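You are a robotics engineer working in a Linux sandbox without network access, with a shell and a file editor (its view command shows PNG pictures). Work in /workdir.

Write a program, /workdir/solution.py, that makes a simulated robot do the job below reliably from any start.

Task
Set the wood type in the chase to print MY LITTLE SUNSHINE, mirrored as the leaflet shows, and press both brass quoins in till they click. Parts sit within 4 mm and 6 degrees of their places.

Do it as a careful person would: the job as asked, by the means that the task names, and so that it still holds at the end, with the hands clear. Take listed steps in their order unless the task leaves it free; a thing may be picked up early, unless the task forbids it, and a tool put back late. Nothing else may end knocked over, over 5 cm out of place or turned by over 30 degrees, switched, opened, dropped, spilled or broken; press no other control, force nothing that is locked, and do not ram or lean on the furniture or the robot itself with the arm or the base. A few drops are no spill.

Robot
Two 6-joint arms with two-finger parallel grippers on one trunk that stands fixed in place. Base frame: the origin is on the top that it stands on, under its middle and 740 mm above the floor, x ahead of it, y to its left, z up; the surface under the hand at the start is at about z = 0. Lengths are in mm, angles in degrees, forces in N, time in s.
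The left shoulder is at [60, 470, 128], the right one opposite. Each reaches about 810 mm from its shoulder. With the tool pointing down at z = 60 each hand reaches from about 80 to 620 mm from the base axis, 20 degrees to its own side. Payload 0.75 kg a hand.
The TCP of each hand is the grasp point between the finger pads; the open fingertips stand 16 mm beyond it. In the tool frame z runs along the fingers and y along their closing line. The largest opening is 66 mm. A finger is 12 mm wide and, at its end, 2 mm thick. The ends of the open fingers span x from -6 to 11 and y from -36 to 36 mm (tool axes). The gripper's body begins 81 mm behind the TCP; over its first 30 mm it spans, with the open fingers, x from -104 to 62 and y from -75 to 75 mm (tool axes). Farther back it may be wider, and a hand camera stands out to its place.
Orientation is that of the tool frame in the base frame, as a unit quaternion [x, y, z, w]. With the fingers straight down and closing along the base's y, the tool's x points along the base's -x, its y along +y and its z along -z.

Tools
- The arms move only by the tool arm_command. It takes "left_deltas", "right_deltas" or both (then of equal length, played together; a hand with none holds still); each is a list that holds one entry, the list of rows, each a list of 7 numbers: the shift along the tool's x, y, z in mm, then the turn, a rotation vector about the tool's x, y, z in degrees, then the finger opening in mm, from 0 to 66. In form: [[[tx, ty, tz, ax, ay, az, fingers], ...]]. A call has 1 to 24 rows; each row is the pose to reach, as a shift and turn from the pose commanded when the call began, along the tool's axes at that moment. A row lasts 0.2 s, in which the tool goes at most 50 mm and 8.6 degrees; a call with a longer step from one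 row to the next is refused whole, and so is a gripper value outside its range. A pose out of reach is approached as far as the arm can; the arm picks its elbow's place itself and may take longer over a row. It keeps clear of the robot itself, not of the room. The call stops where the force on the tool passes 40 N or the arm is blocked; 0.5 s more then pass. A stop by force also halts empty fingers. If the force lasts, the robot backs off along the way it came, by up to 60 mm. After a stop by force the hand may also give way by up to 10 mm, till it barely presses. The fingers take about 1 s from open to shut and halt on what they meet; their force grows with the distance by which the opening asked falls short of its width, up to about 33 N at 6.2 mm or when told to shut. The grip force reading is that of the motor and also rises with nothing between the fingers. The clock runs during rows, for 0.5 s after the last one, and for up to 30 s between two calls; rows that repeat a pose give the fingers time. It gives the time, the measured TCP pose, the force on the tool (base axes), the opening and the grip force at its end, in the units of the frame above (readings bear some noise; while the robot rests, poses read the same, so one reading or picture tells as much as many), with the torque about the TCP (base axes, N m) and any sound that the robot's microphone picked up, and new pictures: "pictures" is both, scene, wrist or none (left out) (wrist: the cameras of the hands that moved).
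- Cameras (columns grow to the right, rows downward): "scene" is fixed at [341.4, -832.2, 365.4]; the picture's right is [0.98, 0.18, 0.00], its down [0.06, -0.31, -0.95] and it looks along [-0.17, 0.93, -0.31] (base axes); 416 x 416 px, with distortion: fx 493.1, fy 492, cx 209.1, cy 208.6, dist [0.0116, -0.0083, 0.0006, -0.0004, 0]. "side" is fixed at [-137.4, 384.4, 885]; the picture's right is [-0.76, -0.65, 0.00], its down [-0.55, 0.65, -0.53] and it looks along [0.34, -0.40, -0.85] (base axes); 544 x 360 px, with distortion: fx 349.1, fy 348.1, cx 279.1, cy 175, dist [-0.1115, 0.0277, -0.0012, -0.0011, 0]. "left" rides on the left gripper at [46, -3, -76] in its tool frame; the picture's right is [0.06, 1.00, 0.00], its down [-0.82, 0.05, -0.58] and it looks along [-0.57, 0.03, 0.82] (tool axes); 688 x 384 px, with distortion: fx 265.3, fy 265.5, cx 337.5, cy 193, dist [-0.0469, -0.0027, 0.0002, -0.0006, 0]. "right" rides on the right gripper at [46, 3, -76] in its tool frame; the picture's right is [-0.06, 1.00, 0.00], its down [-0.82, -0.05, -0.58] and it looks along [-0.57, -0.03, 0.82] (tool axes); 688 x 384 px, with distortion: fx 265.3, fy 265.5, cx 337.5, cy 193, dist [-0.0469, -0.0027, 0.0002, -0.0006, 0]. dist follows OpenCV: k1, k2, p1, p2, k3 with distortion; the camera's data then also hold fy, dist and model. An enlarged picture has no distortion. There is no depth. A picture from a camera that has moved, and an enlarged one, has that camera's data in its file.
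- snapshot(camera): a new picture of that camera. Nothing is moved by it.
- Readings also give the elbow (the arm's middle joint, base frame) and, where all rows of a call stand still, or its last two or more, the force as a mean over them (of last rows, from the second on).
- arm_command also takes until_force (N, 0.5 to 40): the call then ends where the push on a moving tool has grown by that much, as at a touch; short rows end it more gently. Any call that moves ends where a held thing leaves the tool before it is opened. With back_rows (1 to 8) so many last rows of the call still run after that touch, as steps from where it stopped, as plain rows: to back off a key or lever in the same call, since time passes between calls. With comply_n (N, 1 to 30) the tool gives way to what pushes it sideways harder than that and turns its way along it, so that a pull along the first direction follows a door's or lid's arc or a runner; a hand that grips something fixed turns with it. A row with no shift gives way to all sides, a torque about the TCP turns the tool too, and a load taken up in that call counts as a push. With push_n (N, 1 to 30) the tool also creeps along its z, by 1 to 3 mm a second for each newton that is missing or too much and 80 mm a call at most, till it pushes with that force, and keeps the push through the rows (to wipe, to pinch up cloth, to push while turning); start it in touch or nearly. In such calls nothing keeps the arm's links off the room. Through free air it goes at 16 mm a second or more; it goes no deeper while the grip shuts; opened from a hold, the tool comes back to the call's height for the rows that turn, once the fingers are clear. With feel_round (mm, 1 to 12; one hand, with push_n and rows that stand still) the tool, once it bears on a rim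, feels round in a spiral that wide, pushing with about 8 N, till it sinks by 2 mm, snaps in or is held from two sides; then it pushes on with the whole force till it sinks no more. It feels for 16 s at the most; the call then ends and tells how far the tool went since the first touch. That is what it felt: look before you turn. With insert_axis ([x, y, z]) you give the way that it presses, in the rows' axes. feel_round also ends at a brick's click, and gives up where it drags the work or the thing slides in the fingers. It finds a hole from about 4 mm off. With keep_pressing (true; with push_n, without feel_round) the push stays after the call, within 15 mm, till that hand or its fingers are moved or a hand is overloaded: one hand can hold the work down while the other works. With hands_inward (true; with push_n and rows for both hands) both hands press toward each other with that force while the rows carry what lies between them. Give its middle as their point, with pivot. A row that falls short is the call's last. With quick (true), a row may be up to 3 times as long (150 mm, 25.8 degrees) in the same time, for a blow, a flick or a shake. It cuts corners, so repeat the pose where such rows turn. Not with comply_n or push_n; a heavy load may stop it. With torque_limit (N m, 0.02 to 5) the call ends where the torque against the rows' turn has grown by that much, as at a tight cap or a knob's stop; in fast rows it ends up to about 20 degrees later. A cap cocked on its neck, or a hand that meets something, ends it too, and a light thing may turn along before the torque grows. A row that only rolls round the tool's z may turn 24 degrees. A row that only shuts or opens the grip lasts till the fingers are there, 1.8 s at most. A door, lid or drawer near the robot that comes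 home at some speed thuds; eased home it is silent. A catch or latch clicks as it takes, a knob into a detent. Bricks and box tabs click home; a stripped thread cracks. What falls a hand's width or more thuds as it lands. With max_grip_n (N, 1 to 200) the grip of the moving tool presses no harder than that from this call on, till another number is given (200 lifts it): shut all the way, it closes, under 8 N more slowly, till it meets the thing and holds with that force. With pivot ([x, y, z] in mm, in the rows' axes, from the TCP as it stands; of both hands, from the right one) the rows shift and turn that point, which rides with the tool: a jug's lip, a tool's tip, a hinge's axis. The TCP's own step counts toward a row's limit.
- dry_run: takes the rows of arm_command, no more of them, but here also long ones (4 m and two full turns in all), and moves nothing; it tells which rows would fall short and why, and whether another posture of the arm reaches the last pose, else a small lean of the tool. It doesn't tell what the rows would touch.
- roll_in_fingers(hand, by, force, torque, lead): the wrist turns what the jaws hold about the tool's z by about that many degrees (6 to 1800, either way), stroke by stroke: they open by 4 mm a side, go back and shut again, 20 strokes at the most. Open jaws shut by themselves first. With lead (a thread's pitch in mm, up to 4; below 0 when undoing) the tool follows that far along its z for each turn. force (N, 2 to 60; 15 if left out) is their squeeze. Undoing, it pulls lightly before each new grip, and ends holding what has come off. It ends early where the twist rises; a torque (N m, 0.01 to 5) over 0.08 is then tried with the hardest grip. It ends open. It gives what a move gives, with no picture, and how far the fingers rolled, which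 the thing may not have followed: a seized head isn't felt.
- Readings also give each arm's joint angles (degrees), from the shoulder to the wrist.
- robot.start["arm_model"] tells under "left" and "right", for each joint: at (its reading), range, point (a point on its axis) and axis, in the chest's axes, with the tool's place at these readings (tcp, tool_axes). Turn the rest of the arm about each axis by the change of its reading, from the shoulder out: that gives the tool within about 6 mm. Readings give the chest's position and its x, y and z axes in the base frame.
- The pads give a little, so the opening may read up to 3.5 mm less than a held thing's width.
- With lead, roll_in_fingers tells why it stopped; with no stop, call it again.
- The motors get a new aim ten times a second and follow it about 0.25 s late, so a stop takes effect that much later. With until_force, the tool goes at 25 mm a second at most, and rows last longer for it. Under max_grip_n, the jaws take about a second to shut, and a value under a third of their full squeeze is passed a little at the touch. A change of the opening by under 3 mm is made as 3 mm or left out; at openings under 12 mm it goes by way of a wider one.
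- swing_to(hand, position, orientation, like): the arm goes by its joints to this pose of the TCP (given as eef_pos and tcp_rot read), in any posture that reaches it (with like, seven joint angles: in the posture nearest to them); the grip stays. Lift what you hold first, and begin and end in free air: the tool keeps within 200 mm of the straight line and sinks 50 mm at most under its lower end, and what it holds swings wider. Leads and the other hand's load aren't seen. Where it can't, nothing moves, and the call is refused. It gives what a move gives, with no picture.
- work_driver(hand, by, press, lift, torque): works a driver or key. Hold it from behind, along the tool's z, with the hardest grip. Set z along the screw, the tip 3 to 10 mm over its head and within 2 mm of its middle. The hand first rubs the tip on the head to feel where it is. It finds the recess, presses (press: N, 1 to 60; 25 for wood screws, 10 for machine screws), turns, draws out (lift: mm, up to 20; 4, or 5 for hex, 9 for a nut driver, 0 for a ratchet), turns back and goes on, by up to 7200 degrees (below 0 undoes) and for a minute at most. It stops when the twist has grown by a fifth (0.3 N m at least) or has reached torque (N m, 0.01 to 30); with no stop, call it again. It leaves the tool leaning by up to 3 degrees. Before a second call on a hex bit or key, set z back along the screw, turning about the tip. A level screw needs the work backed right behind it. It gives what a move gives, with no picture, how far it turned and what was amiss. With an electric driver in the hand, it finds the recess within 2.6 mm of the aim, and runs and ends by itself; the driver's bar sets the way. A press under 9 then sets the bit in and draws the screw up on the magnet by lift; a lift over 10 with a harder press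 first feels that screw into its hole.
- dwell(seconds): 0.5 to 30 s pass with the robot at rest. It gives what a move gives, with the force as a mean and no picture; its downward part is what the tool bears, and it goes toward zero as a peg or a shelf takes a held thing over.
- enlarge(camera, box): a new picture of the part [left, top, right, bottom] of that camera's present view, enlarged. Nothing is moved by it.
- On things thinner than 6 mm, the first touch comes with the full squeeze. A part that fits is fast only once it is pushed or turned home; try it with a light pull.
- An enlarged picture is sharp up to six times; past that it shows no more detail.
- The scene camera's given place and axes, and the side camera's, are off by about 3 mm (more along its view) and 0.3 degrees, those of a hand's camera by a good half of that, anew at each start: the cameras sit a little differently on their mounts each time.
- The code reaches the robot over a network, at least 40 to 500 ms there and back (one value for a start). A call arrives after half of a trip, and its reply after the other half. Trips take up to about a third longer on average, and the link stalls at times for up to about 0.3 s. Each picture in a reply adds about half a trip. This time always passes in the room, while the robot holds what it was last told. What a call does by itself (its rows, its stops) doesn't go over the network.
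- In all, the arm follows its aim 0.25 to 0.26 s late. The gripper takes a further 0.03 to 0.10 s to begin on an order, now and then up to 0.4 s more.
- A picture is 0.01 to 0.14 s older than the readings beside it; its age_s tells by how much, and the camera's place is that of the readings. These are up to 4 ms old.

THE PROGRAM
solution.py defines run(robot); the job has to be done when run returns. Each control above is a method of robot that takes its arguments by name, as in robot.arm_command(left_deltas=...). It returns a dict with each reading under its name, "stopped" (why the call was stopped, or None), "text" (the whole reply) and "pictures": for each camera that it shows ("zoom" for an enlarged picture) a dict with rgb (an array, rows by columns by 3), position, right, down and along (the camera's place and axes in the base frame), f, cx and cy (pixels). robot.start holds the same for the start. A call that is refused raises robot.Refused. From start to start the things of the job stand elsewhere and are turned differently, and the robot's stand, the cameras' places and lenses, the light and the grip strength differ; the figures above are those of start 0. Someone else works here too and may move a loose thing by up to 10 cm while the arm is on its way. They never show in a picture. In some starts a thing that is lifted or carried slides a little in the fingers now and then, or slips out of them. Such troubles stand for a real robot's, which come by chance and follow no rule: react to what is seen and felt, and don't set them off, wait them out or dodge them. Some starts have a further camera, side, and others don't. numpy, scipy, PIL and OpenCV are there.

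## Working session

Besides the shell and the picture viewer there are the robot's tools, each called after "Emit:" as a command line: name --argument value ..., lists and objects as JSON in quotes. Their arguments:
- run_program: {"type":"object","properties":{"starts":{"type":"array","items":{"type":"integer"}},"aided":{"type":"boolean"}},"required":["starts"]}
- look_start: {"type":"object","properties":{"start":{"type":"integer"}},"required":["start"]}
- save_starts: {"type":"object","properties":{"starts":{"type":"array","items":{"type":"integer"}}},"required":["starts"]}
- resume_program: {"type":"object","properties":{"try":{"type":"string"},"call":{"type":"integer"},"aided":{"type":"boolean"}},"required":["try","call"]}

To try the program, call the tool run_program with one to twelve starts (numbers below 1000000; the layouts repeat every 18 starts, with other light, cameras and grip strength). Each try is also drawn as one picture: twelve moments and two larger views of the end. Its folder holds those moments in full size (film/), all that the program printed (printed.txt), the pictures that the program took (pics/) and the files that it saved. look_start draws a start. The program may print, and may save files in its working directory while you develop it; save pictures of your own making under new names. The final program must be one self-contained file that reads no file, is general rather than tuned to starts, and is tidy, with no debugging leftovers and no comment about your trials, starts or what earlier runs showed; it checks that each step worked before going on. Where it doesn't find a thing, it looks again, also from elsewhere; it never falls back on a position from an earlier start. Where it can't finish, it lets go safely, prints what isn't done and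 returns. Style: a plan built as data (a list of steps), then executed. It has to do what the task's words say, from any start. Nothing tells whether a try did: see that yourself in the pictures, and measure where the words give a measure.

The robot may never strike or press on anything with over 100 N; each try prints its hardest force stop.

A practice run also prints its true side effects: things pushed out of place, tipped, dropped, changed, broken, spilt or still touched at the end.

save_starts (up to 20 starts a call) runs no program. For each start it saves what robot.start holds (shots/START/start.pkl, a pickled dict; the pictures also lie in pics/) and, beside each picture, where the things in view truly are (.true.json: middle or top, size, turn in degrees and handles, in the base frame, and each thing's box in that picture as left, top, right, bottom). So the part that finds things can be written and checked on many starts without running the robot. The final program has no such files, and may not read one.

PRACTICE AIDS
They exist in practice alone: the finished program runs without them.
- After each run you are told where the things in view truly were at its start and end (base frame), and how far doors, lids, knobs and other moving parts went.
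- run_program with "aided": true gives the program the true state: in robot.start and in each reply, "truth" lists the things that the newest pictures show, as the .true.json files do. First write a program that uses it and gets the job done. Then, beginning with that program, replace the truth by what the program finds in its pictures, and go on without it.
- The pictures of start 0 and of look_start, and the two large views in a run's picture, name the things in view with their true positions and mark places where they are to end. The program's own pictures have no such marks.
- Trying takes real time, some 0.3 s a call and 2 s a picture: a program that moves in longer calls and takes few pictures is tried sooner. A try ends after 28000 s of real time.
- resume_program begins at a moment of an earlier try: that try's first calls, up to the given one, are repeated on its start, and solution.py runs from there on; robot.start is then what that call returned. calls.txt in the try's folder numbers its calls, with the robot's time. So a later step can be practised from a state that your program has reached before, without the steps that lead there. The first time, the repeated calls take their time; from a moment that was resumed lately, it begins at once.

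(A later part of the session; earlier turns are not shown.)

View /workdir/dev/a.png

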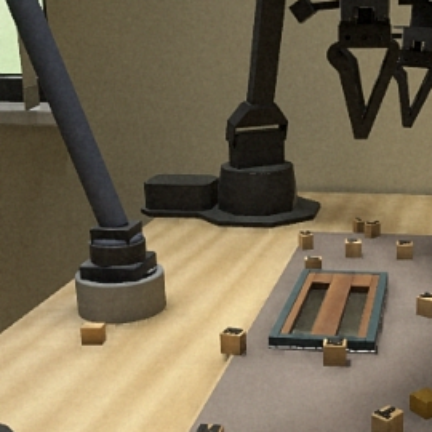

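```bash
cd /workdir; wc -l src/*; cat src/0_head.py src/a_geometry.py
```

```text
   48 src/0_head.py
  155 src/a_geometry.py
  144 src/b_view.py
  141 src/c_chase.py
  277 src/d_parts.py
  210 src/e_arm.py
  150 src/f_bench.py
  276 src/g_look.py
  133 src/h_job.py
  342 src/i_job.py
 1876 total
"""Sets MY LITTLE SUNSHINE in wood type and locks both rows with the brass quoins."""

import contextlib
import copy
import itertools
from collections import Counter, namedtuple
from functools import cached_property

import cv2
import numpy as np
from numpy.lib.stride_tricks import sliding_window_view
from scipy.spatial.transform import Rotation

# The chase's frame: origin in the middle of the furniture's top, x away from the robot,
# y along the rows toward their quoins.
CHASE_TOP = 18.0
CHASE_HALF, CHASE_INNER_HALF = (53.75, 110.0), (43.85, 100.0)
FRAME_HEIGHT, FRAME_LIP = 9.0, 0.7
CHANNELS = [(24.0, 57.2), (-24.0, 64.2)]        # the middle and the far end of each
CHANNEL_HALF, CHANNEL_DEPTH = 11.45, 8.0

# Each kind of part: its width, the height of its body, how far the dark marks on its face stand
# out, and their outlines in 0.1 mm, mirrored as they are on the block.
PART_LENGTH, BEVEL = 22.0, 0.14
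SHAPES = {
    "M": (19, 21.5, 1.5, "-79,79 -79,-79 -39,-79 -39,10 -17,-79 17,-79 39,10 39,-79 79,-79 79,79 22,79 0,-14 -22,79"),
    "Y": (18, 21.5, 1.5, "-74,79 -22,-15 -22,-79 22,-79 22,-15 74,79 26,79 0,34 -26,79"),
    "L": (14, 21.5, 1.5, "56,79 11,79 11,-37 -56,-37 -56,-79 56,-79"),
    "I": (12, 21.5, 1.5, "-22,79 -22,-79 22,-79 22,79"),
    "T": (16, 21.5, 1.5, "-66,79 -66,38 -22,38 -22,-79 22,-79 22,38 66,38 66,79"),
    "E": (15, 21.5, 1.5, "-59,79 -59,41 15,41 15,19 -46,19 -46,-19 15,-19 15,-41 -59,-41 -59,-79 59,-79 59,79"),
    "S": (15, 21.5, 1.5, "-20,79 -41,69 -55,54 -59,27 -21,25 -15,39 0,43 15,38 13,28 -36,13 -53,-1 -60,-18 "
                         "-57,-46 -45,-66 -20,-79 20,-79 41,-69 55,-54 59,-27 21,-25 15,-39 0,-43 -15,-38 "
                         "-13,-28 36,-13 53,1 60,18 57,46 45,66 20,79"),
    "U": (16, 21.5, 1.5, "-66,79 -66,-28 -57,-55 -41,-70 -17,-79 17,-79 41,-70 57,-55 66,-28 66,79 23,79 "
                         "23,-25 10,-40 -10,-40 -23,-25 -23,79"),
    "N": (17, 21.5, 1.5, "-68,79 -68,-79 -29,-79 26,-11 26,-79 68,-79 68,79 29,79 -26,11 -26,79"),
    "H": (17, 21.5, 1.5, "67,79 23,79 23,21 -23,21 -23,79 -67,79 -67,-79 -23,-79 -23,-21 23,-21 23,-79 67,-79"),
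    "heart": (21, 21.5, 1.5, "-54,77 -74,65 -88,38 -80,8 -58,-19 -27,-46 0,-79 27,-46 58,-19 80,8 88,38 74,65 "
                             "54,77 28,77 13,68 0,54 -13,68 -28,77"),
    "O": (17, 21.5, 1.5, "-17,79 -45,66 -61,48 -71,18 -71,-18 -61,-48 -45,-66 -17,-79 17,-79 45,-66 61,-48 71,-18 "
                         "71,18 61,48 45,66 17,79; -9,39 9,39 25,22 25,-22 9,-39 -9,-39 -25,-22 -25,22"),
    "R": (16, 21.5, 1.5, "-28,79 -49,70 -63,46 -63,21 -57,5 -40,-15 -65,-79 -20,-79 2,-25 21,-25 21,-79 64,-79 "
                         "64,79; -19,31 -8,41 19,41 19,15 -11,15"),
    "A": (18, 21.5, 1.5, "-25,79 -74,-79 -30,-79 -23,-58 23,-58 30,-79 74,-79 25,79; 0,22 12,-20 -12,-20"),
    "blank": (14, 20.0, 0.0, ""),
    "quoin": (16, 20.0, 0.0, "-46,90 -46,-90 -34,-90 -34,90; -6,90 -6,-90 6,-90 6,90; 34,90 34,-90 46,-90 46,90"),
}


# ======================================================================================
# Geometry: lengths in mm, angles in degrees, poses as 4 x 4 matrices
# ======================================================================================

X, Y, Z = np.eye(3)


def unit(v):
    return v / (np.linalg.norm(v, axis=-1, keepdims=True) + 1e-12)


def rot(vector):
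    """The rotation matrix of a rotation vector."""
    return cv2.Rodrigues(np.radians(np.asarray(vector, float)))[0]


def rotvec(R):
    return Rotation.from_matrix(R).as_rotvec(degrees=True)


def pose(p=(0, 0, 0), R=None):
    T = np.eye(4)
    T[:3, 3] = p
    if R is not None:
        T[:3, :3] = R
    return T


def screw(x):
    """The pose of six numbers: a shift and a rotation vector."""
    return pose(x[:3], rot(x[3:6]))


def unscrew(T):
    return np.r_[T[:3, 3], rotvec(T[:3, :3])]


def inv(T):
    return pose(-T[:3, :3].T @ T[:3, 3], T[:3, :3].T)


def apart(A, B):
    """The distance and the angle between two poses."""
    return np.linalg.norm(unscrew(inv(A) @ B).reshape(2, 3), axis=1)


def carry(T, points):
    """Points of the frame T, told in its parent frame."""
    return np.asarray(points, float) @ T[:3, :3].T + T[:3, 3]


def shifted(T, offset):
    return pose(offset) @ T


def angle(a, b):
    return np.degrees(np.arccos(np.clip(unit(a) @ unit(b), -1, 1)))


def turn_onto(a, b):
    """The smallest rotation that takes the direction a to b."""
    return rot(unit(np.cross(a, b)) * angle(a, b))


def hand_down(yaw, pitch=0):
    """Tool axes with the fingers down. The camera looks toward yaw, and steeper by pitch."""
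    return rot(Z * yaw) @ rot(Y * (180 + pitch))


def grid(xs, ys, z):
    return np.stack(np.meshgrid(xs, ys, [float(z)], indexing="ij"), -1)[:, :, 0]


def slope(function, x, step=0.01):
    """The value of a function and its Jacobian."""
    value = function(x)
    return value, np.stack([(function(x + step * e) - value) / step for e in np.eye(len(x))], 1)


def box_distance(T, half, points):
    """The signed distance of points from a box."""
    d = np.abs(carry(inv(T), points)) - half
    return np.linalg.norm(np.maximum(d, 0), axis=-1) + np.minimum(d.max(-1), 0)


def box_hides(T, half, eye, points):
    """Which of the points lie behind a box, seen from the eye."""
    start = carry(inv(T), eye)
    way = carry(inv(T), points) - start + 1e-9
    a, b = (-half - start) / way, (half - start) / way
    enter, leave = np.minimum(a, b).max(-1), np.maximum(a, b).min(-1)
    return (enter < leave) & (enter < 1) & (leave > 0)


class Chain:
    """The kinematics of one arm, in the terms of its joint readings."""

    JOINTS = [0, 1, 3, 4, 5, 6]

    def __init__(self, start, side):
        model = start["arm_model"][side]
        chest = pose(start["chest position"], np.array(start["chest axes"]).T)
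        self.at = np.array(model["at"])[self.JOINTS]
        self.range = np.array(model["range"])[self.JOINTS]
        self.axes = unit(np.array(model["axis"])[self.JOINTS] @ chest[:3, :3].T)
        self.points = carry(chest, np.array(model["point"])[self.JOINTS])
        tool = Rotation.from_matrix(chest[:3, :3] @ np.array(model["tool_axes"]).T).as_matrix()
        self.tool = pose(carry(chest, model["tcp"]), tool)
        self.shoulder = self.points[1]
        self.wrist = carry(inv(self.tool), self.points[4])
        self.span = np.linalg.norm(np.diff(self.points[[1, 2, 4]], axis=0), axis=1).sum()

    def frames(self, q):
        """The tool's pose, and each joint's axis and a point on it."""
        R, p, axes, points = np.eye(3), np.zeros(3), [], []
        for axis, point, turn in zip(self.axes, self.points, q - self.at):
            axes.append(R @ axis)
            points.append(R @ point + p)
            R = R @ rot(axis * turn)
            p = points[-1] - R @ point
        return pose(p, R) @ self.tool, np.array(axes), np.array(points)

    def forward(self, q):
        return self.frames(q)[0]

    def jacobian(self, q):
        T, axes, points = self.frames(q)
        return T, np.vstack([np.radians(np.cross(axes, T[:3, 3] - points).T), axes.T])

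    def refine(self, T, q):
        """The joints near q that give the pose T, or None."""
        for _ in range(25):
            now, J = self.jacobian(q)
            error = np.r_[T[:3, 3] - now[:3, 3], rotvec(T[:3, :3] @ now[:3, :3].T)]
            if np.abs(error).max() < 0.002:
                return q
            step = np.linalg.solve(J.T @ J + 1e-4 * np.eye(6), J.T @ error)
            q = q + step * min(1, 25 / np.abs(step).max())
        return None

    def solve(self, T):
        """The joints that give the pose T with the elbow up and the wrist bent down, or None."""
        way = carry(T, self.wrist) - self.shoulder
        if np.linalg.norm(way) > self.span - 2:
            return None
        was = self.points[4] - self.shoulder
        swing = np.degrees(np.arctan2(way[1], way[0]) - np.arctan2(was[1], was[0]))
        q = np.array([self.at[0] + self.axes[0, 2] * swing, 0, 90, 0, 80, 0])
        now, axes, _ = self.frames(q)
        across = (turn_onto(T[:3, 2], now[:3, 2]) @ T[:3, 0]) @ now[:3, :3]
        q[5] = np.degrees(np.arctan2(across[1], across[0])) * np.sign(axes[5] @ now[:3, 2])
        q = self.refine(T, q)
        return None if q is None else (q + 180) % 360 - 180
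```

```bash
cd /workdir; cat src/h_job.py
```

```text
# ======================================================================================
# Choosing moves
# ======================================================================================

GRIP_HEIGHT = 12.5              # of the fingers' ends above the foot of a part that stands
SIDES = [X, -X, Y, -Y, Z, -Z]

# One handling of a part: the tool's pose in the part's frame, the opening, and where it goes.
Move = namedtuple("Move", "arm grasp opening site")


def grasps(part, leans):
    """Tool poses in a part's frame: across a level axis, leaning about it by these angles."""
    up = upward(part.T)
    standing = up[2] > 0.5
    tip = up * max(0, (GRIP_HEIGHT if standing else 9) - abs(up) @ part.half)
    for lean, across in itertools.product(leans, SIDES):
        if across @ up == 0:
            # On a narrow block the fingers keep off the side that goes against its neighbour.
            aside = -X * max(0, 8.5 - part.half[0]) * (standing and across[1] != 0)
            along = -rot(across * lean) @ up
            R = np.column_stack([np.cross(across, along), across, along])
            yield pose(tip + aside - R @ FINGERTIP, R)


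def width_held(part, grasp):
    return 2 * abs(grasp[:3, 1]) @ part_box(part)[1]


def hover(T):
    """The pose from which the hand looks at what it is to take at T."""
    return shifted(T @ pose(-Z * 38), Z * 22)


def resting(part, up, site, yaw):
    """The pose of a part that rests at a site with its axis up on top."""
    turn = next(turn for turn in CUBE_TURNS if turn[2] @ up > 0.5)
    middle, half = part_box(part._replace(T=pose()))
    return pose(site + Z * (abs(up) @ half), rot(Z * yaw) @ turn) @ inv(middle)


def strain(q):
    """A cost for postures with the elbow nearly straight."""
    return max(0, 50 - q[2]) / 10


class Planner(Robot):
    """Finds the grasps and sites by which a part can get to its slot."""

    def holds(self, part, leans):
        """The ways in which an arm can take a part: the cost, the joints and the move so far."""
        for grasp in grasps(part, leans):
            T, width = part.T @ grasp, width_held(part, grasp)
            for spare in (12, 6):
                if all(self.bench.room(at, width + spare, part) > 0 for at in (T, shifted(T, Z * 18))):
                    for arm in self.arms:
                        q = arm.reach(T) if arm.sign * T[1, 3] > -140 else None
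                        if q is not None and self.fits(arm, hover(T)) is not None:
                            cost = self.effort(arm, q) + (12 - spare) / 2 + strain(q)
                            yield cost, q, Move(arm, grasp, width + spare, None)
                    break

    def tipping_holds(self, part):
        """The holds that allow a quarter turn. The hand can lean farther to its camera's side than to the other."""
        up = upward(part.T)
        return [hold for hold in self.holds(part, (-55, -49, -41, -35, 35, 41, 49, 55))
                if (up @ hold[2].grasp[:3, 0] > 0) == (angle(-up, hold[2].grasp[:3, 2]) < 45)]

    def direct_move(self, part, slot):
        """The best way to take a standing part straight to its slot, or None."""
        options = []
        if part.T[2, 2] > 0.97:
            for cost, q, move in self.holds(part, [0]):
                if abs(move.grasp[1, 1]) > 0.5:
                    there = [move.arm.reach(shifted(slot @ move.grasp, Z * height)) for height in (0, 42)]
                    if all(joints is not None for joints in there):
                        options.append((cost + abs(there[0] - q).max() / 40 + 2 * strain(there[1]), move))
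        return min(options, key=lambda option: option[0], default=(0, None))[1]

    def interim_move(self, part, near, holds, ups, goes_on=lambda part: True):
        """A move to a free site, with one of these axes up, after which goes_on holds for the part."""
        holds, loose = list(holds), self.bench.loose
        self.bench.forget(part)
        try:
            for site in itertools.islice(self.bench.sites(near), 14):
                options = []
                for (cost, q, move), up, yaw in itertools.product(holds, ups, range(0, 360, 30)):
                    if up @ move.grasp[:3, 2] < -0.5 and abs(up @ move.grasp[:3, 1]) < 0.2:
                        T = resting(part, up, site, yaw)
                        there = self.fits(move.arm, T @ move.grasp, move.opening, room=1)
                        if there is not None and move.arm.sign * site[1] > -140:
                            options.append((cost + abs(there - q).max() / 40 + strain(there), move._replace(site=T)))
                for _, move in sorted(options, key=lambda option: option[0])[:8]:
                    above = move.arm.reach(shifted(move.site @ move.grasp, Z * 45))
                    if above is not None and goes_on(part._replace(T=move.site)):
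                        return move
        finally:
            self.bench.loose = loose
        return None

    def shift_move(self, part):
        """A move that takes a part to a free site just as it lies."""
        holds = self.holds(part, (0, -15, 15, -30, 30))
        return self.interim_move(part, part.T[:3, 3], holds, [upward(part.T)])

    def tip_move(self, part):
        """A move that lays a part on another of its sides."""
        ups = [side for side in SIDES if side @ upward(part.T) == 0]
        return self.interim_move(part, part.T[:3, 3], self.tipping_holds(part), ups)

    def next_move(self, part, slot):
        """The move that brings a part nearer to its slot: straight there, stood up first, or handed on."""
        up, near = upward(part.T), (part.T[:3, 3] + slot[:3, 3]) / 2

        def can_set(part):
            return self.direct_move(part, slot) is not None

        def righting(part):
            return [hold for hold in self.tipping_holds(part) if hold[2].grasp[2, 2] < 0]

        if up[2] > 0.5:
            return (self.direct_move(part, slot)
                    or self.interim_move(part, near, self.holds(part, [0]), [Z], can_set)
                    or self.interim_move(part, near, self.holds(part, (-30, -15, 15, 30)), [Z], can_set)
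                    or self.shift_move(part))
        if up[2] < -0.5:
            return self.tip_move(part) or self.shift_move(part)
        return (self.interim_move(part, near, righting(part), [Z], can_set)
                or self.interim_move(part, near, righting(part), [Z])
                or self.interim_move(part, near, self.holds(part, (0, -20, 20)), [up], righting)
                or self.shift_move(part))
```

```bash
cd /workdir; cat src/i_job.py
```

```text
# ======================================================================================
# The job
# ======================================================================================

ROWS = [["M", "Y", "blank", "L", "I", "T", "T", "L", "E"], ["S", "U", "N", "S", "H", "I", "N", "E", "heart"]]
NEEDED = Counter(sum(ROWS, ["quoin"] * len(ROWS)))
SPARES = Counter(name for name in SHAPES if name not in NEEDED)
IN_ROW = rot(Z * -90)           # a set part's axes in the chase: the top of its letter points away
GRIP_FORCE = 22
PRESS_FORCES = (14, 22, 28, 30)


class Job(Planner):
    """Sets the type and locks it."""

    def __init__(self, robot):
        super().__init__(robot)
        self.lost_at = None         # where a part was last missed or dropped
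        self.puzzles = []           # boxes whose marks didn't show, each with whether all its sides are bare
        self.clicked = set()

    # ---------------------------------------------------------------- stock

    def missing(self, wanted=NEEDED):
        return wanted - Counter(part.kind.name for part in self.bench.parts if part.kind)

    def take_stock(self):
        self.survey(lambda: len(self.bench.parts) >= (NEEDED + SPARES).total())
        self.identify_all()

    def identify_all(self):
        """Names the boxes that have no name yet, for as long as parts are missing."""
        while self.missing():
            boxes = [box for box in self.bench.loose
                     if box.kind is None and not any(overlap(box, other) for other, _ in self.puzzles)]
            if not boxes:
                return
            box, bare = self.identify(min(boxes, key=lambda box: box.T[1, 3] * -self.working.sign))
            blank = bare and self.missing()["blank"] and same_shape(box, KINDS["blank"])
            if blank:
                self.bench.forget(box)
                self.bench.loose.append(blank)
            elif box and box.kind is None:
                self.puzzles.append((box, bare))

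    def turn_puzzles(self, found):
        """Lays the boxes whose marks don't show where they can be seen from all sides, or on another side."""
        puzzles, self.puzzles = self.puzzles, []
        for box in self.bench.loose:
            for puzzle, bare in puzzles:
                if box.kind is None and overlap(box, puzzle):
                    move = (bare and self.tip_move(box)) or self.shift_move(box)
                    if move and self.handle(box, move) and found():
                        return

    def find(self, name, near):
        """A loose part of that name: one that stands if there is one, else the nearest. Searches if need be."""

        def known():
            return [part for part in self.bench.loose if part.kind is KINDS[name]]

        def found():
            if not known():
                self.identify_all()
            return bool(known())

        for doubt in (1, 1, 2, 2):
            if not found() and self.lost_at is not None:
                self.survey(found, self.lost_at, doubt)
            if not found() and not self.missing(SPARES):
                self.turn_puzzles(found)
            if not found():
                self.survey(found, None, doubt)
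            if not found() and doubt > 1:
                self.turn_puzzles(found)
        if not found():
            raise Unfinished(f"no {name} was found")
        return min(known(), key=lambda part: np.linalg.norm(part.T[:3, 3] - near) - 500 * part.T[2, 2])

    # ---------------------------------------------------------------- handling

    def handle(self, part, move, row=None):
        """Carries out a move, to its site or into a row. False if it didn't get that far."""
        try:
            if not self.pick(part, move):
                return False
            if move.site is None:
                self.insert(move, row)
            else:
                self.put_down(move)
            return True
        except Stopped as stop:
            print(f"A move was stopped and is begun anew: {stop}")
            self.clear_hand()
            return False

    def clear_hand(self):
        """Gets the working hand into free air, and lays down what it still holds."""
        arm = self.working
        for _ in range(3):
            self.lost_at = carry(arm.T, FINGERTIP) * (1, 1, 0)
            arm.recover()
            if not (arm.held and grips(arm, arm.held, inv(arm.held.T))):
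                arm.held = None
                return
            self.measure_held(arm)
            grasp = inv(arm.held.T)
            hold = 0, arm.q, Move(arm, grasp, width_held(arm.held, grasp) + 12, None)
            move = self.interim_move(arm.held, arm.T[:3, 3], [hold], SIDES)
            if move:
                with contextlib.suppress(Stopped):
                    return self.put_down(move)
        raise Unfinished("a part couldn't be laid down")

    def pick(self, part, move):
        """Looks at a part once more, takes it and lifts it. False if it wasn't as expected."""
        arm = move.arm
        self.travel(arm, hover(part.T @ move.grasp), WIDE_OPEN)
        seen, _ = self.observe(arm, part.T[:3, 3], part)
        if seen is None or seen.kind is not part.kind:
            self.lost_at = part.T[:3, 3]
            return False
        if part.kind and part.kind.symmetric and seen.T[:3, 0] @ part.T[:3, 0] < 0:
            self.bench.forget(seen)
            seen = seen._replace(T=seen.T @ pose(R=rot(Z * 180)))
            self.bench.loose.append(seen)
        if (apart(part.T, seen.T) > (7, 12)).any():
            return False
        T = seen.T @ move.grasp
        arm.glide(shifted(T, Z * 18), grip=move.opening)
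        arm.settle(shifted(T, Z * 18), (1.5, 1.5, 4), 2)
        arm.glide(T, step=8)
        arm.settle(T, 1.2, 3)
        arm.relax()
        middle = carry(inv(arm.T), seen.T[:3, 3])
        arm.send([arm.aim] * 2, 0, max_grip_n=GRIP_FORCE)
        if not grips(arm, part, move.grasp):
            self.let_go(arm, move.opening)
            return False
        self.bench.forget(seen)
        arm.held = seen._replace(T=pose(middle * (1, 0, 1), move.grasp[:3, :3].T))
        arm.glide(shifted(T, Z * 8), self.raised(arm, T), step=12, rest=0)
        return True

    def let_go(self, arm, opening):
        """Opens the fingers and rises clear."""
        arm.relax()
        arm.held = None
        arm.send([arm.aim], opening)
        arm.glide(shifted(arm.T, Z * 14), shifted(arm.T, Z * 55), step=14)

    def measure_held(self, arm):
        """Finds how the part really sits in the fingers."""
        held = arm.held
        if not grips(arm, held, inv(held.T)):
            raise Stopped("the part has left the fingers")
        view = arm.zoom(carry(arm.T, held.T[:3, 3]), 56)
        view.T = view.mount
        middle, across = held.T[:3, 3], abs(held.T[1, :3]) > 0.7
        boxes = [(rot(Y * turn) @ held.T[:3, :3], held.half, middle[2] + depth)
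                 for turn in range(-30, 31, 3) for depth in (-4, 0, 4, 8)]
        spread = np.r_[np.where(across, 2, 3), np.where(across, 5, 0.8)]
        guesses = [held.T] + [T for _, T, _ in search_boxes(view, middle, 8, boxes, 3)]
        fits = [fit_part(view, T, held.half, spread, held.kind) for T in guesses]
        best = max(filter(None, fits), key=lambda fit: fit.share + fit.match, default=None)
        if best and best.share + best.match > 0.6:
            arm.held = best
        return best

    def put_down(self, move):
        """Carries the held part to its site, sets it down and looks how it came to rest."""
        arm = move.arm
        self.travel(arm, self.raised(arm, move.site @ move.grasp))
        self.measure_held(arm)
        part, T = arm.held._replace(T=move.site), move.site @ inv(arm.held.T)
        if self.fits(arm, T, move.opening, room=-2) is None:
            T = move.site @ move.grasp
            T = shifted(T, Z * (MAT_TOP - carry(T @ arm.held.T, CORNERS * part.half)[:, 2].min()))
        arm.glide(shifted(T, Z * 5), step=12)
        arm.settle(shifted(T, Z * 5), 2, 2)
        arm.glide(shifted(T, -Z), step=3)
        arm.relax()
        arm.held = None
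        self.bench.loose.append(part)
        arm.send([arm.aim], move.opening)
        arm.glide(shifted(T, Z * 18))
        arm.glide(hover(T), step=14, grip=WIDE_OPEN)
        if self.observe(arm, move.site[:3, 3], part, 14)[0] is None:
            self.lost_at = move.site[:3, 3]

    # ---------------------------------------------------------------- the rows

    def slot(self, row, kind, tight=False):
        """A row's next place in the chase's frame: by the last part, or as if the row were pushed tight."""
        parts = self.bench.rows[row]
        start = -CHASE_INNER_HALF[1] + sum(2 * part.half[0] for part in parts)
        if parts and not tight:
            start = max(start - 1, carry(inv(self.bench.chase), parts[-1].T[:3, 3])[1] + parts[-1].half[0])
        return pose((CHANNELS[row][0], start + kind.half[0], SEAT + kind.half[2]), IN_ROW)

    def see_chase(self, arm):
        """The chase's pose as this hand sees it from where it is."""
        view, chase = arm.snapshot(), self.bench.chase
        view.blockers = self.bench.blockers(chase[:3, 3], 200)
        if arm.held:
            view.blockers.append(part_box(arm.held._replace(T=view.tool @ arm.held.T)))
        seen = fit_chase(view, chase, (3, 2.1, 1.5, 1.2), (2, 0.05, 0.5, 0.1, 0.2, 0.5))
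        return seen.T if seen and seen.share > 0.5 and seen.count > 60 else chase

    def insert(self, move, row):
        """Sets the held part into its row. It goes in on a lean, low edge first, and is swept to that wall."""
        arm, kind = move.arm, move.arm.held.kind
        slot = self.slot(row, kind)
        foot = slot[:3, 3] - Z * kind.half[2]
        tight = self.slot(row, kind, tight=True)[1, 3] - slot[1, 3]
        last = kind.name == "quoin"
        self.travel(arm, self.raised(arm, self.bench.chase @ shifted(slot, Y * 4) @ move.grasp))
        for side in (1, -1, 1):
            self.measure_held(arm)
            chase = self.see_chase(arm)

            def tool(x, y, z, lean=0):
                placed = pose(foot + (side * x, y, z), rot(Y * side * lean)) @ pose(-foot) @ slot
                return chase @ placed @ inv(arm.held.T)

            arm.glide(tool(-2.5, 4, 28, 6))
            arm.settle(tool(-2.5, 4, 28, 6), (2, 1.5, 3), 3)
            arm.glide(tool(-2.5, 4, 13, 6), step=6)
            y = tight + 1.3 if last else 4
            if last:
                arm.glide(tool(-2.5, tight - 2, 13, 6), step=2)
            arm.settle(tool(-2.5, y, 13, 6), (1.2, 0.7 if last else 1.5, 2.5), 4)
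            arm.glide(tool(-2.5, y, 5, 6), tool(3, y, 4, 6), tool(1.5, y, -1.5, 2), tool(0, y, -2), step=2.5)
            if carry(inv(chase) @ arm.T @ arm.held.T, -Z * kind.half[2])[2] < SEAT + (6.5 if last else 4):
                break
            arm.glide(tool(0, y, 20), tool(0, 4, 34), step=10)
        if not last:
            arm.glide(tool(0, min(tight, 0) - 2.5, -0.5), step=2)
        part = arm.held._replace(T=self.bench.chase @ inv(chase) @ arm.T @ arm.held.T)
        self.let_go(arm, move.opening)
        self.check_set(arm, row, part)

    def check_set(self, arm, row, part):
        """Looks whether a part that was let go sits in its row; else it is a loose one again."""
        bench = self.bench
        slot = bench.chase @ self.slot(row, part.kind, tight=True)
        seen = self.see_in_row(arm.zoom(slot[:3, 3]), part.kind, slot)
        if seen:
            if bench.rows[row]:
                before = bench.rows[row].pop()
                bench.rows[row].append(before._replace(T=bench.chase @ self.slot(row, before.kind, tight=True)))
            bench.rows[row].append(seen)
        elif self.observe(arm, part.T[:3, 3], reach=14)[0] is None:
            self.lost_at = part.T[:3, 3]

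    def see_in_row(self, view, kind, T):
        """The part as the view shows it, if it sits in its channel at the pose T or a little before it."""
        bench = self.bench
        view.blockers = [box for box in bench.blockers(T[:3, 3], 70) if np.linalg.norm(box[0][:3, 3] - T[:3, 3]) > 8]
        view.blockers.append(bench.chase_box())
        lifts = (0, 3) if kind.name == "quoin" else (0,)
        fits = [fit_part(view, T @ pose((shift, 0, lift)), kind.half, (2, 1.5, 1.5, 1.5, 1.5, 2), kind)
                for shift in (0, 2, -2, -4) for lift in lifts]
        best = max(filter(None, fits), key=lambda fit: fit.share + fit.match, default=None)
        if best and (best.match > kind.least_match or (best.share > 0.7 and not kind.marks)):
            off = unscrew(inv(T) @ best.T) + (2, 0, -lifts[-1] / 2, 0, 0, 0)
            if (abs(off) < (5.5, 3, 3.5 + lifts[-1] / 2, 5, 5, 5)).all():
                return best if kind.name == "quoin" else rested(view, best, [CHASE_TOP + SEAT])
        return None

    def set_part(self, row, name):
        """Brings a part into the next place of a row, by as many moves as that takes."""
        count = len(self.bench.rows[row])
        for _ in range(16):
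            slot = self.bench.chase @ self.slot(row, KINDS[name])
            part = self.find(name, slot[:3, 3])
            strays = [other for other in self.bench.loose
                      if other is not part and box_distance(*self.bench.chase_box(), other.T[:3, 3] * (1, 1, 0.5)) < 3]
            move = strays and self.shift_move(strays[0])
            if move:
                self.handle(strays[0], move)
            elif move := self.next_move(part, slot):
                self.handle(part, move, row)
            else:
                raise Unfinished(f"no hand can take the {name}")
            if len(self.bench.rows[row]) > count:
                return
        raise Unfinished(f"the {name} didn't go into its place")

    def lock(self, row):
        """Presses a row's quoin down with the shut fingers, harder each time, till it clicks."""
        quoin = self.bench.rows[row][-1]
        top = carry(quoin.T, Z * quoin.half[2])
        options = []
        for arm, yaw in itertools.product(self.arms, range(0, 360, 90)):
            R = self.bench.chase[:3, :3] @ hand_down(yaw)
            T = pose(top - R @ FINGERTIP, R)
            q = arm.reach(shifted(T, Z * 45))
            if q is not None:
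                options.append((self.effort(arm, q) + 5 * strain(q) + 3 * (yaw % 180 > 0), arm, T))
        _, arm, T = min(options, key=lambda option: option[0])
        self.travel(arm, shifted(T, Z * 45), 0)
        arm.glide(shifted(T, Z * 6), step=12)
        arm.settle(shifted(T, Z * 6), (1.2, 1.2, 2), 4)
        arm.glide(shifted(T, -Z * 2), step=3)
        for force in PRESS_FORCES:
            if arm.press(force):
                self.clicked.add(row)
                break
        arm.recover()
        if row not in self.clicked:
            raise Unfinished("the quoin didn't click")


def grips(arm, part, grasp):
    """Whether the fingers' opening agrees with the part that they are to hold."""
    return -4.5 < arm.opening - width_held(part, grasp) < 2


def build_plan():
    """The job as a list of steps: what each is called, what does it, and with what."""
    plan = [("find the chase and gauge the arms", Job.calibrate, ()), ("find the parts", Job.take_stock, ())]
    for row, names in enumerate(ROWS):
        plan += [(f"set {name} in row {row + 1}", Job.set_part, (row, name)) for name in names]
    for row in range(len(ROWS)):
        plan += [(f"set the quoin of row {row + 1}", Job.set_part, (row, "quoin")),
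                 (f"press the quoin of row {row + 1} in", Job.lock, (row,))]
    plan.append(("take the hands clear", Job.park, ()))
    return plan


def run(robot):
    job, plan = Job(robot), build_plan()
    for number, (title, action, arguments) in enumerate(plan):
        try:
            action(job, *arguments)
        except Unfinished as trouble:
            print(f"Not done ({trouble}): " + "; ".join(step[0] for step in plan[number:]))
            return
    print("All steps are done.")
```

```bash
cd /workdir; cat src/e_arm.py src/f_bench.py
```

```text
# ======================================================================================
# Arms: soft joints are commanded ahead of their goal, by their sag and their friction
# ======================================================================================

WIDE_OPEN = 66.0
JOINT_STEP = 8.2                        # in longer rows the joints fall behind
FINGERTIP = np.array([3.0, 0, 16])      # the middle between the fingers' ends, in the tool frame


class Stopped(Exception):
    """A move ended early."""


class Arm:
    """One arm. Its poses are true ones: the errors that the gauge has found are taken out."""

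    # Degrees of sag per 100 mm of lever of the elbow, the wrist and the tool; degrees of friction.
    SAG = np.array([[0, 0, 0], [0.11, 0.14, 0.1], [0, 0.06, 0.06], [0, 0, 0.28], [0, 0, 0.08], [0, 0, 0]])
    FRICTION, FRICTION_BY_LEVER = np.array([0.15, 0.3, 0.38, 0.1, 0.24, 0.2]), np.array([0, 0.2, 0.06, 0, 0, 0])
    LOWEST, HIGHEST = np.array([-170, -98, 20, -80, 12, -168]), np.array([170, 66, 165, 80, 121, 168])

    def __init__(self, robot, side):
        self.robot, self.side = robot, side
        self.sign = 1 if side == "left" else -1
        self.chain = Chain(robot.start, side)
        self.errors = np.zeros(18)
        self.read(robot.start)
        self.lens = View(robot.start["pictures"][side])
        self.mount = inv(self.chain.forward(self.q)) @ self.lens.reported
        self.aim, self.sense, self.grip = self.q, np.zeros(6), WIDE_OPEN
        self.held = None            # the part in the fingers, with its pose in the tool frame

    def read(self, reply):
        """Takes the joints from a reply, made finer with the help of the tool's pose."""
        q = np.array(reply[f"{self.side}_joint angles"])[Chain.JOINTS]
        T, J = self.chain.jacobian(q)
        turn = Rotation.from_quat(reply[f"{self.side}_tcp_rot"]).as_matrix() @ T[:3, :3].T
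        error = np.r_[reply[f"{self.side}_eef_pos"] - T[:3, 3], rotvec(turn)]
        weighted = J.T / np.repeat([0.08, 0.15], 3) ** 2
        self.q = q + np.linalg.solve(weighted @ J + np.eye(6) / 0.04 ** 2, weighted @ error)
        self.opening = reply[f"{self.side}_grip_width"]
        self.reply = reply

    def tool_pose(self, q):
        return screw(self.errors[12:]) @ self.chain.forward(q + self.errors[:6])

    @property
    def T(self):
        return self.tool_pose(self.q)

    def camera_pose(self, q, errors):
        return screw(errors[12:]) @ self.chain.forward(q + errors[:6]) @ self.mount @ screw(errors[6:12])

    def joints(self, T, near=None):
        """The joint readings that go with a pose, or None if it is out of reach."""
        T = inv(screw(self.errors[12:])) @ T
        q = self.chain.solve(T) if near is None else self.chain.refine(T, near + self.errors[:6])
        return None if q is None else q - self.errors[:6]

    def reach(self, T):
        """The same, but only well within the joints' ranges and with room for the elbow."""
        q = self.joints(T)
        within = q is not None and (q > self.LOWEST).all() and (q < self.HIGHEST).all()
        return q if within and self.elbow_room(q) > 5 else None

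    def elbow_room(self, q):
        """How much farther the elbow may swing out; a wall may stand right beside the arm's foot."""
        return 540 - abs(self.chain.frames(q)[2][2, 1])

    def lead(self, q, sense):
        """How far the command has to be ahead for the joints to move in that sense; 0 holds them."""
        T, axes, points = self.chain.frames(q)
        arms = np.array([points[2], points[4], T[:3, 3]]) - points[:, None]
        levers = (np.cross(arms, Z) * axes[:, None]).sum(-1) / 100
        return (self.SAG * levers).sum(1) + sense * (self.FRICTION + self.FRICTION_BY_LEVER * abs(levers[:, 2]))

    def send(self, aims, grip=None, **options):
        """Plays joint commands as rows, with more rows between those that lie far apart."""
        self.grip = self.grip if grip is None else float(np.clip(grip, 0, WIDE_OPEN))
        aims = list(aims)
        while aims:
            origin, rows = inv(self.chain.forward(self.aim)), [np.zeros(6)]
            while aims:
                row = unscrew(origin @ self.chain.forward(aims[0]))
                count = int(max(np.linalg.norm((row - rows[-1]).reshape(2, 3), axis=1) / (49, 8.5))) + 1
                if len(rows) > 1 and (len(rows) + count > 25 or np.linalg.norm(row[3:]) > 160):
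                    break
                rows += list(np.linspace(rows[-1], row, count + 1)[1:])
                self.aim = aims.pop(0)
            deltas = {f"{self.side}_deltas": [[[*map(float, row), self.grip] for row in rows[1:]]]}
            self.read(self.robot.arm_command(**deltas, **options))
            if self.reply["stopped"]:
                raise Stopped(self.reply["stopped"])

    def follow(self, path, grip=None, rest=2):
        """Moves the joints through a list of places, a row each, then rests for some rows."""
        aims = []
        for last, q in itertools.pairwise([self.q, *path]):
            self.sense = np.clip(self.sense + (q - last) / 0.06, -1, 1)
            count = int(abs(q - last).max() / JOINT_STEP) + 1
            aims += list(np.linspace(last, q, count + 1)[1:] + self.lead(q, self.sense))
        self.send(aims + aims[-1:] * rest, grip)

    def line(self, poses, step, start=None):
        """Joint places along straight lines through the poses, step mm apart."""
        path, q, last = [], self.q, self.T if start is None else start
        for T in poses:
            shift, turn = T[:3, 3] - last[:3, 3], rotvec(T[:3, :3] @ last[:3, :3].T)
            count = int(max(np.linalg.norm(shift) / step, np.linalg.norm(turn) / min(step, 7))) + 1
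            for t in np.arange(1, count + 1) / count:
                q = self.joints(pose(last[:3, 3] + t * shift, rot(t * turn) @ last[:3, :3]), q)
                if q is None:
                    raise Stopped("out of reach")
                path.append(q)
            last = T
        return path

    def glide(self, *poses, step=20, grip=None, rest=2):
        self.follow(self.line(poses, step), grip, rest)

    def settle(self, T, tolerance, tries=5):
        """Corrects the joints till the fingertips lie within the tolerance (mm, base axes) of a pose."""
        goal = self.line([T], 50)[-1]
        for _ in range(tries):
            off = carry(self.T, FINGERTIP) - carry(T, FINGERTIP)
            if (abs(off) < tolerance).all() and np.linalg.norm(rotvec(self.T[:3, :3] @ T[:3, :3].T)) < 0.8:
                return True
            need = goal - self.q
            sense = np.sign(need) * (abs(need) > 0.06)
            lead = self.lead(goal, sense)
            felt = np.clip(self.aim - self.q, lead - 0.6, lead + 0.6)
            lead, self.sense = np.where(sense * self.sense > 0.5, felt, lead), sense
            self.send([goal + lead] * 3)
        return False

    def relax(self, grip=None):
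        """Stays where it is and stops pushing. Then the fingers go to grip."""
        self.sense = np.zeros(6)
        self.send([self.q + self.lead(self.q, 0)])
        if grip is not None:
            self.send([self.aim], grip)

    def swing(self, q):
        """Goes by the joints through free air. This also makes the commanded pose known."""
        self.aim, self.sense = q + self.lead(q, 0), np.zeros(6)
        T = self.chain.forward(self.aim)
        self.read(self.robot.swing_to(hand=self.side, position=T[:3, 3].tolist(),
                                      orientation=Rotation.from_matrix(T[:3, :3]).as_quat().tolist(),
                                      like=np.insert(self.aim, 2, 0).tolist()))

    def press(self, force):
        """Pushes along the fingers with a force, and tells whether something clicked."""
        rows = {f"{self.side}_deltas": [[[0] * 6 + [self.grip]] * 20]}
        self.read(self.robot.arm_command(**rows, push_n=force))
        return "click" in self.reply["text"]

    def recover(self):
        """After a stop or a push the commanded pose is unknown: rises clear, and sets it anew."""
        self.aim, self.sense = self.q + self.lead(self.q, 0), np.zeros(6)
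        for _ in range(4):
            if carry(self.T, FINGERTIP)[2] < 75:
                with contextlib.suppress(Stopped):
                    self.glide(shifted(self.T, Z * 45), step=10)
                self.aim = self.q + self.lead(self.q, 0)
        self.swing(self.q)

    def _view(self, picture):
        view = View(picture)
        q = self.chain.refine(view.reported @ inv(self.mount), self.q)
        view.joints = self.q if q is None else q
        view.mount, view.T = self.mount @ screw(self.errors[6:12]), self.camera_pose(view.joints, self.errors)
        view.opening = self.opening + (4 if self.held else 0)
        return view

    def snapshot(self):
        return self._view(self.robot.snapshot(camera=self.side)["pictures"][self.side])

    def expect(self, T):
        """The view that the camera would have with the tool at T. It holds no picture of its own."""
        view = copy.copy(self.lens)
        view.mount, view.opening = self.mount @ screw(self.errors[6:12]), WIDE_OPEN
        view.T = T @ view.mount
        return view

    def zoom(self, point, span=70):
        """An enlarged picture of span mm around a point."""
        view = self.expect(self.T)
        half = min(max(32, view.scale(point) * span / 2), view.size[1] / 2 - 1)
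        middle = np.clip(view.project(point), half, view.size - half - 1)
        box = [int(edge) for edge in np.r_[middle - half, middle + half]]
        return self._view(self.robot.enlarge(camera=self.side, box=box)["pictures"]["zoom"])


def hand_points(opening):
    """Points on the hand's surface (tool frame), each with the room that it needs."""
    points = []
    for z in (16, 12, 8, 3, -3, -10, -20, -35, -50):
        wide, thick = min(5.2 + 0.39 * (16 - z), 25), 2.5 + 0.3 * (16 - z)
        points += [(3 + x * wide, side * (opening / 2 + y), z, 0.5 + 0.06 * (16 - z))
                   for x in (-1, 0, 1) for y in (0, thick) for side in (-1, 1)]
    points += [(x, y, -70, 6) for x in (-25, 0, 22) for y in range(-75, 76, 15)]
    points += [(x, y, -68, 6) for x in (40, 60) for y in (-12, 0, 12)]
    points += [(x, y, z, 6) for x, z in ((-50, -105), (-68, -100), (-86, -93), (-104, -85), (-116, -108), (-100, -135))
               for y in range(-26, 27, 13)]
    points += [(x, y, z, 12) for x in (-45, 45) for y, z in ((-75, -100), (75, -100), (-45, -160), (45, -160),
                                                           (-45, -235), (45, -235))]
    points = np.array(points, float)
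    return points[:, :3], points[:, 3]


# ======================================================================================
# The bench: what stands where, and what room there is
# ======================================================================================

MAT_TOP = 7.0
MAT_MIDDLE, MAT_HALF = np.array([67.0, 0]), np.array([155.0, 335.0])      # in the chase's frame
LEAFLET = pose((242, 0, -CHASE_TOP), rot(Y * 32)) @ pose((40, 0, 150)), np.array([40.0, 222, 170])
SEAT = -CHANNEL_DEPTH

# The robot's post and the feet of its arms: pose, half sizes, and a radius that rounds them in x and y.
ROBOT_SOLIDS = [(pose(), (0, 0, 45), 52), (pose(), (0, 0, 110), 38),
                (pose((0, 0, 80), rot(Y * -27)) @ pose(Z * 250), (0, 0, 250), 30)]
POST = [(T, np.add(half, (radius, radius, 0)) * (0.85, 0.85, 1)) for T, half, radius in ROBOT_SOLIDS]
for _y in (-470, 470):
    ROBOT_SOLIDS += [(pose((60, _y, 0)), (0, 0, 18), 112), (pose((60, _y, 0)), (0, 0, 170), 68),
                     (pose((-80, _y, 0)), (75, 55, 65), 0), (pose((0, 1.45 * _y, 0)), (900, 100, 900), 0)]


def part_box(part):
    """The pose and half sizes of a part together with its raised marks."""
    relief = Z * (part.kind.relief / 2 if part.kind else 0)
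    return part.T @ pose(relief), part.half + relief


def overlap(part, other):
    """Whether two parts lie in each other, so that they can't both be there."""
    return box_distance(other.T, other.half, carry(part.T, CORNERS * part.half * 0.5)).min() < 0


def upward(T):
    """The axis of a frame that is nearest to straight up, in that frame."""
    axis = abs(T[2, :3]).argmax()
    return np.eye(3)[axis] * np.sign(T[2, axis])


def levelled(T):
    """A pose that is all but level, made level."""
    up = T[:3, :3] @ upward(T)
    return pose(T[:3, 3], turn_onto(up, Z) @ T[:3, :3]) if angle(up, Z) < 6 else T


def rested(view, part, levels):
    """A part that lies flat, moved along the line of sight toward the level that it is nearest to."""
    T, half = part_box(part._replace(T=levelled(part.T)))
    rise = min((level - (T[2, 3] - abs(T[2, :3]) @ half) for level in levels), key=abs)
    if abs(T[2, :3]).max() < 0.9999 or abs(rise) > 5:
        return part
    ray = T[:3, 3] - view.eye
    return part._replace(T=shifted(levelled(part.T), 0.8 * rise * ray / ray[2]))


class Bench:
    """The chase, the parts that lie about and those that are set."""

    def __init__(self, chase):
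        self.chase = chase
        self.loose = []
        self.rows = [[] for _ in CHANNELS]

    @property
    def parts(self):
        return self.loose + sum(self.rows, [])

    def forget(self, part):
        self.loose = [other for other in self.loose if other is not part]

    def fixtures(self):
        """The robot, the mat, the leaflet, the chase and the wall behind them."""
        mat = self.chase @ pose(np.r_[MAT_MIDDLE, -CHASE_TOP])
        return ROBOT_SOLIDS + [(mat, (*MAT_HALF + 2, MAT_TOP), 0), (self.chase @ LEAFLET[0], LEAFLET[1], 0),
                               (*self.chase_box(), 0), (self.chase @ pose(X * 500), (100, 900, 900), 0)]

    def chase_box(self):
        return self.chase @ pose(Z * -10), np.array([*CHASE_HALF, 10 + FRAME_LIP])

    def distance(self, points, without=None):
        """How far each point is from the table and all that stands on it."""
        solids = self.fixtures() + [(*part_box(part), 0) for part in self.parts if part is not without]
        T, half, radius = (np.array(column, float) for column in zip(*solids))
        d = abs((points - T[:, None, :3, 3]) @ T[:, :3, :3]) - half[:, None]
        beside = np.linalg.norm(np.maximum(d[..., :2], 0), axis=-1) + np.minimum(d[..., :2].max(-1), 0)
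        d = np.stack([beside - radius[:, None], d[..., 2]], -1)
        outside = np.linalg.norm(np.maximum(d, 0), axis=-1) + np.minimum(d.max(-1), 0)
        return np.minimum(outside.min(0), points[:, 2])

    def beyond_mat(self, points):
        """How far points lie outside the mat's outline; below zero on it."""
        return (abs(carry(inv(self.chase), points)[..., :2] - MAT_MIDDLE) - MAT_HALF).max(-1)

    def room(self, T, opening, without=None):
        """The room to spare around the hand at T. Off the mat its body keeps above whatever may lie there."""
        points, needs = hand_points(opening)
        points = carry(T, points)
        room = self.distance(points, without) - needs
        off_mat = (needs > 5) & (self.beyond_mat(points) > 20)
        return min(room.min(), (points[off_mat, 2] - 50).min(initial=np.inf))

    def levels(self, point):
        """The heights on which something may rest near a point."""
        off_chase = (abs(carry(inv(self.chase), point)[:2]) - CHASE_HALF).max()
        off_mat = self.beyond_mat(point)
        off_type = min((np.linalg.norm((part.T[:3, 3] - point)[:2]) for part in sum(self.rows, [])), default=np.inf)
        levels = {0.0: off_mat > -15, MAT_TOP: off_mat < 15 and off_chase > -15, CHASE_TOP: off_chase < 15,
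                  CHASE_TOP + SEAT: off_chase < 0, CHASE_TOP + SEAT + 23: off_type < 25}
        return [level for level, possible in levels.items() if possible]

    def blockers(self, point, reach, without=None):
        """The boxes that may hide something near a point, a little smaller than they are."""
        boxes = [part_box(part) for part in self.parts
                 if part is not without and np.linalg.norm(part.T[:3, 3] - point) < reach]
        return [(T, half - 0.3) for T, half in boxes]

    def sites(self, near):
        """Free places on the mat, the roomiest first."""
        xs, ys = (np.arange(middle - half + 30, middle + half - 25, 20) for middle, half in zip(MAT_MIDDLE, MAT_HALF))
        points = carry(self.chase, grid(xs, ys, MAT_TOP + 11 - CHASE_TOP).reshape(-1, 3))
        room = np.minimum((abs(carry(inv(self.chase), points)[:, :2]) - CHASE_HALF).max(1), 60)
        for other in self.loose:
            room = np.minimum(room, np.linalg.norm((points - other.T[:3, 3])[:, :2], axis=1) - 14)
        merit = np.where(room > 24, room - 0.08 * np.linalg.norm(points - near, axis=1), -np.inf)
        while merit.max() > -np.inf:
            best = points[merit.argmax()]
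            merit[np.linalg.norm(points - best, axis=1) < 45] = -np.inf
            yield np.r_[best[:2], MAT_TOP]

    def may_hold_parts(self, points):
        """Which points of the table are neither under the leaflet nor under the robot."""
        local = carry(inv(self.chase), points)
        free = (local[..., 0] < 238) | (abs(local[..., 1]) > 228)
        for x, y, radius in ((0, 0, 60), (60, 470, 115), (60, -470, 115), (-80, 470, 85), (-80, -470, 85)):
            free &= np.hypot(points[..., 0] - x, points[..., 1] - y) > radius
        return free


def corner_terms(view, points):
    """For a grid of points, the direction of the sharp edges that the picture has there."""
    tones = cv2.GaussianBlur(sample(view.tones, view.project(points)) * TONE_WEIGHTS, (0, 0), 0.7)
    gx, gy = cv2.Sobel(tones, -1, 1, 0, scale=1 / 8), cv2.Sobel(tones, -1, 0, 1, scale=1 / 8)
    gx, gy = gx - cv2.blur(gx, (9, 9)), gy - cv2.blur(gy, (9, 9))
    terms = np.dstack([(gx * gx).sum(2), (gx * gy).sum(2), (gy * gy).sum(2)])
    return terms / (terms[..., :1] + terms[..., 2:] + np.float32(0.025 ** 2))


def corner_map(terms, free):
    """How much the free surroundings of each point have edges in more than one direction."""
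    counted = cv2.erode(free.astype(np.uint8), np.ones((3, 3)))
    a, b, c = cv2.split(cv2.GaussianBlur(terms * counted[..., None], (0, 0), 7))
    return (a + c) / 2 - np.hypot((a - c) / 2, b)
```

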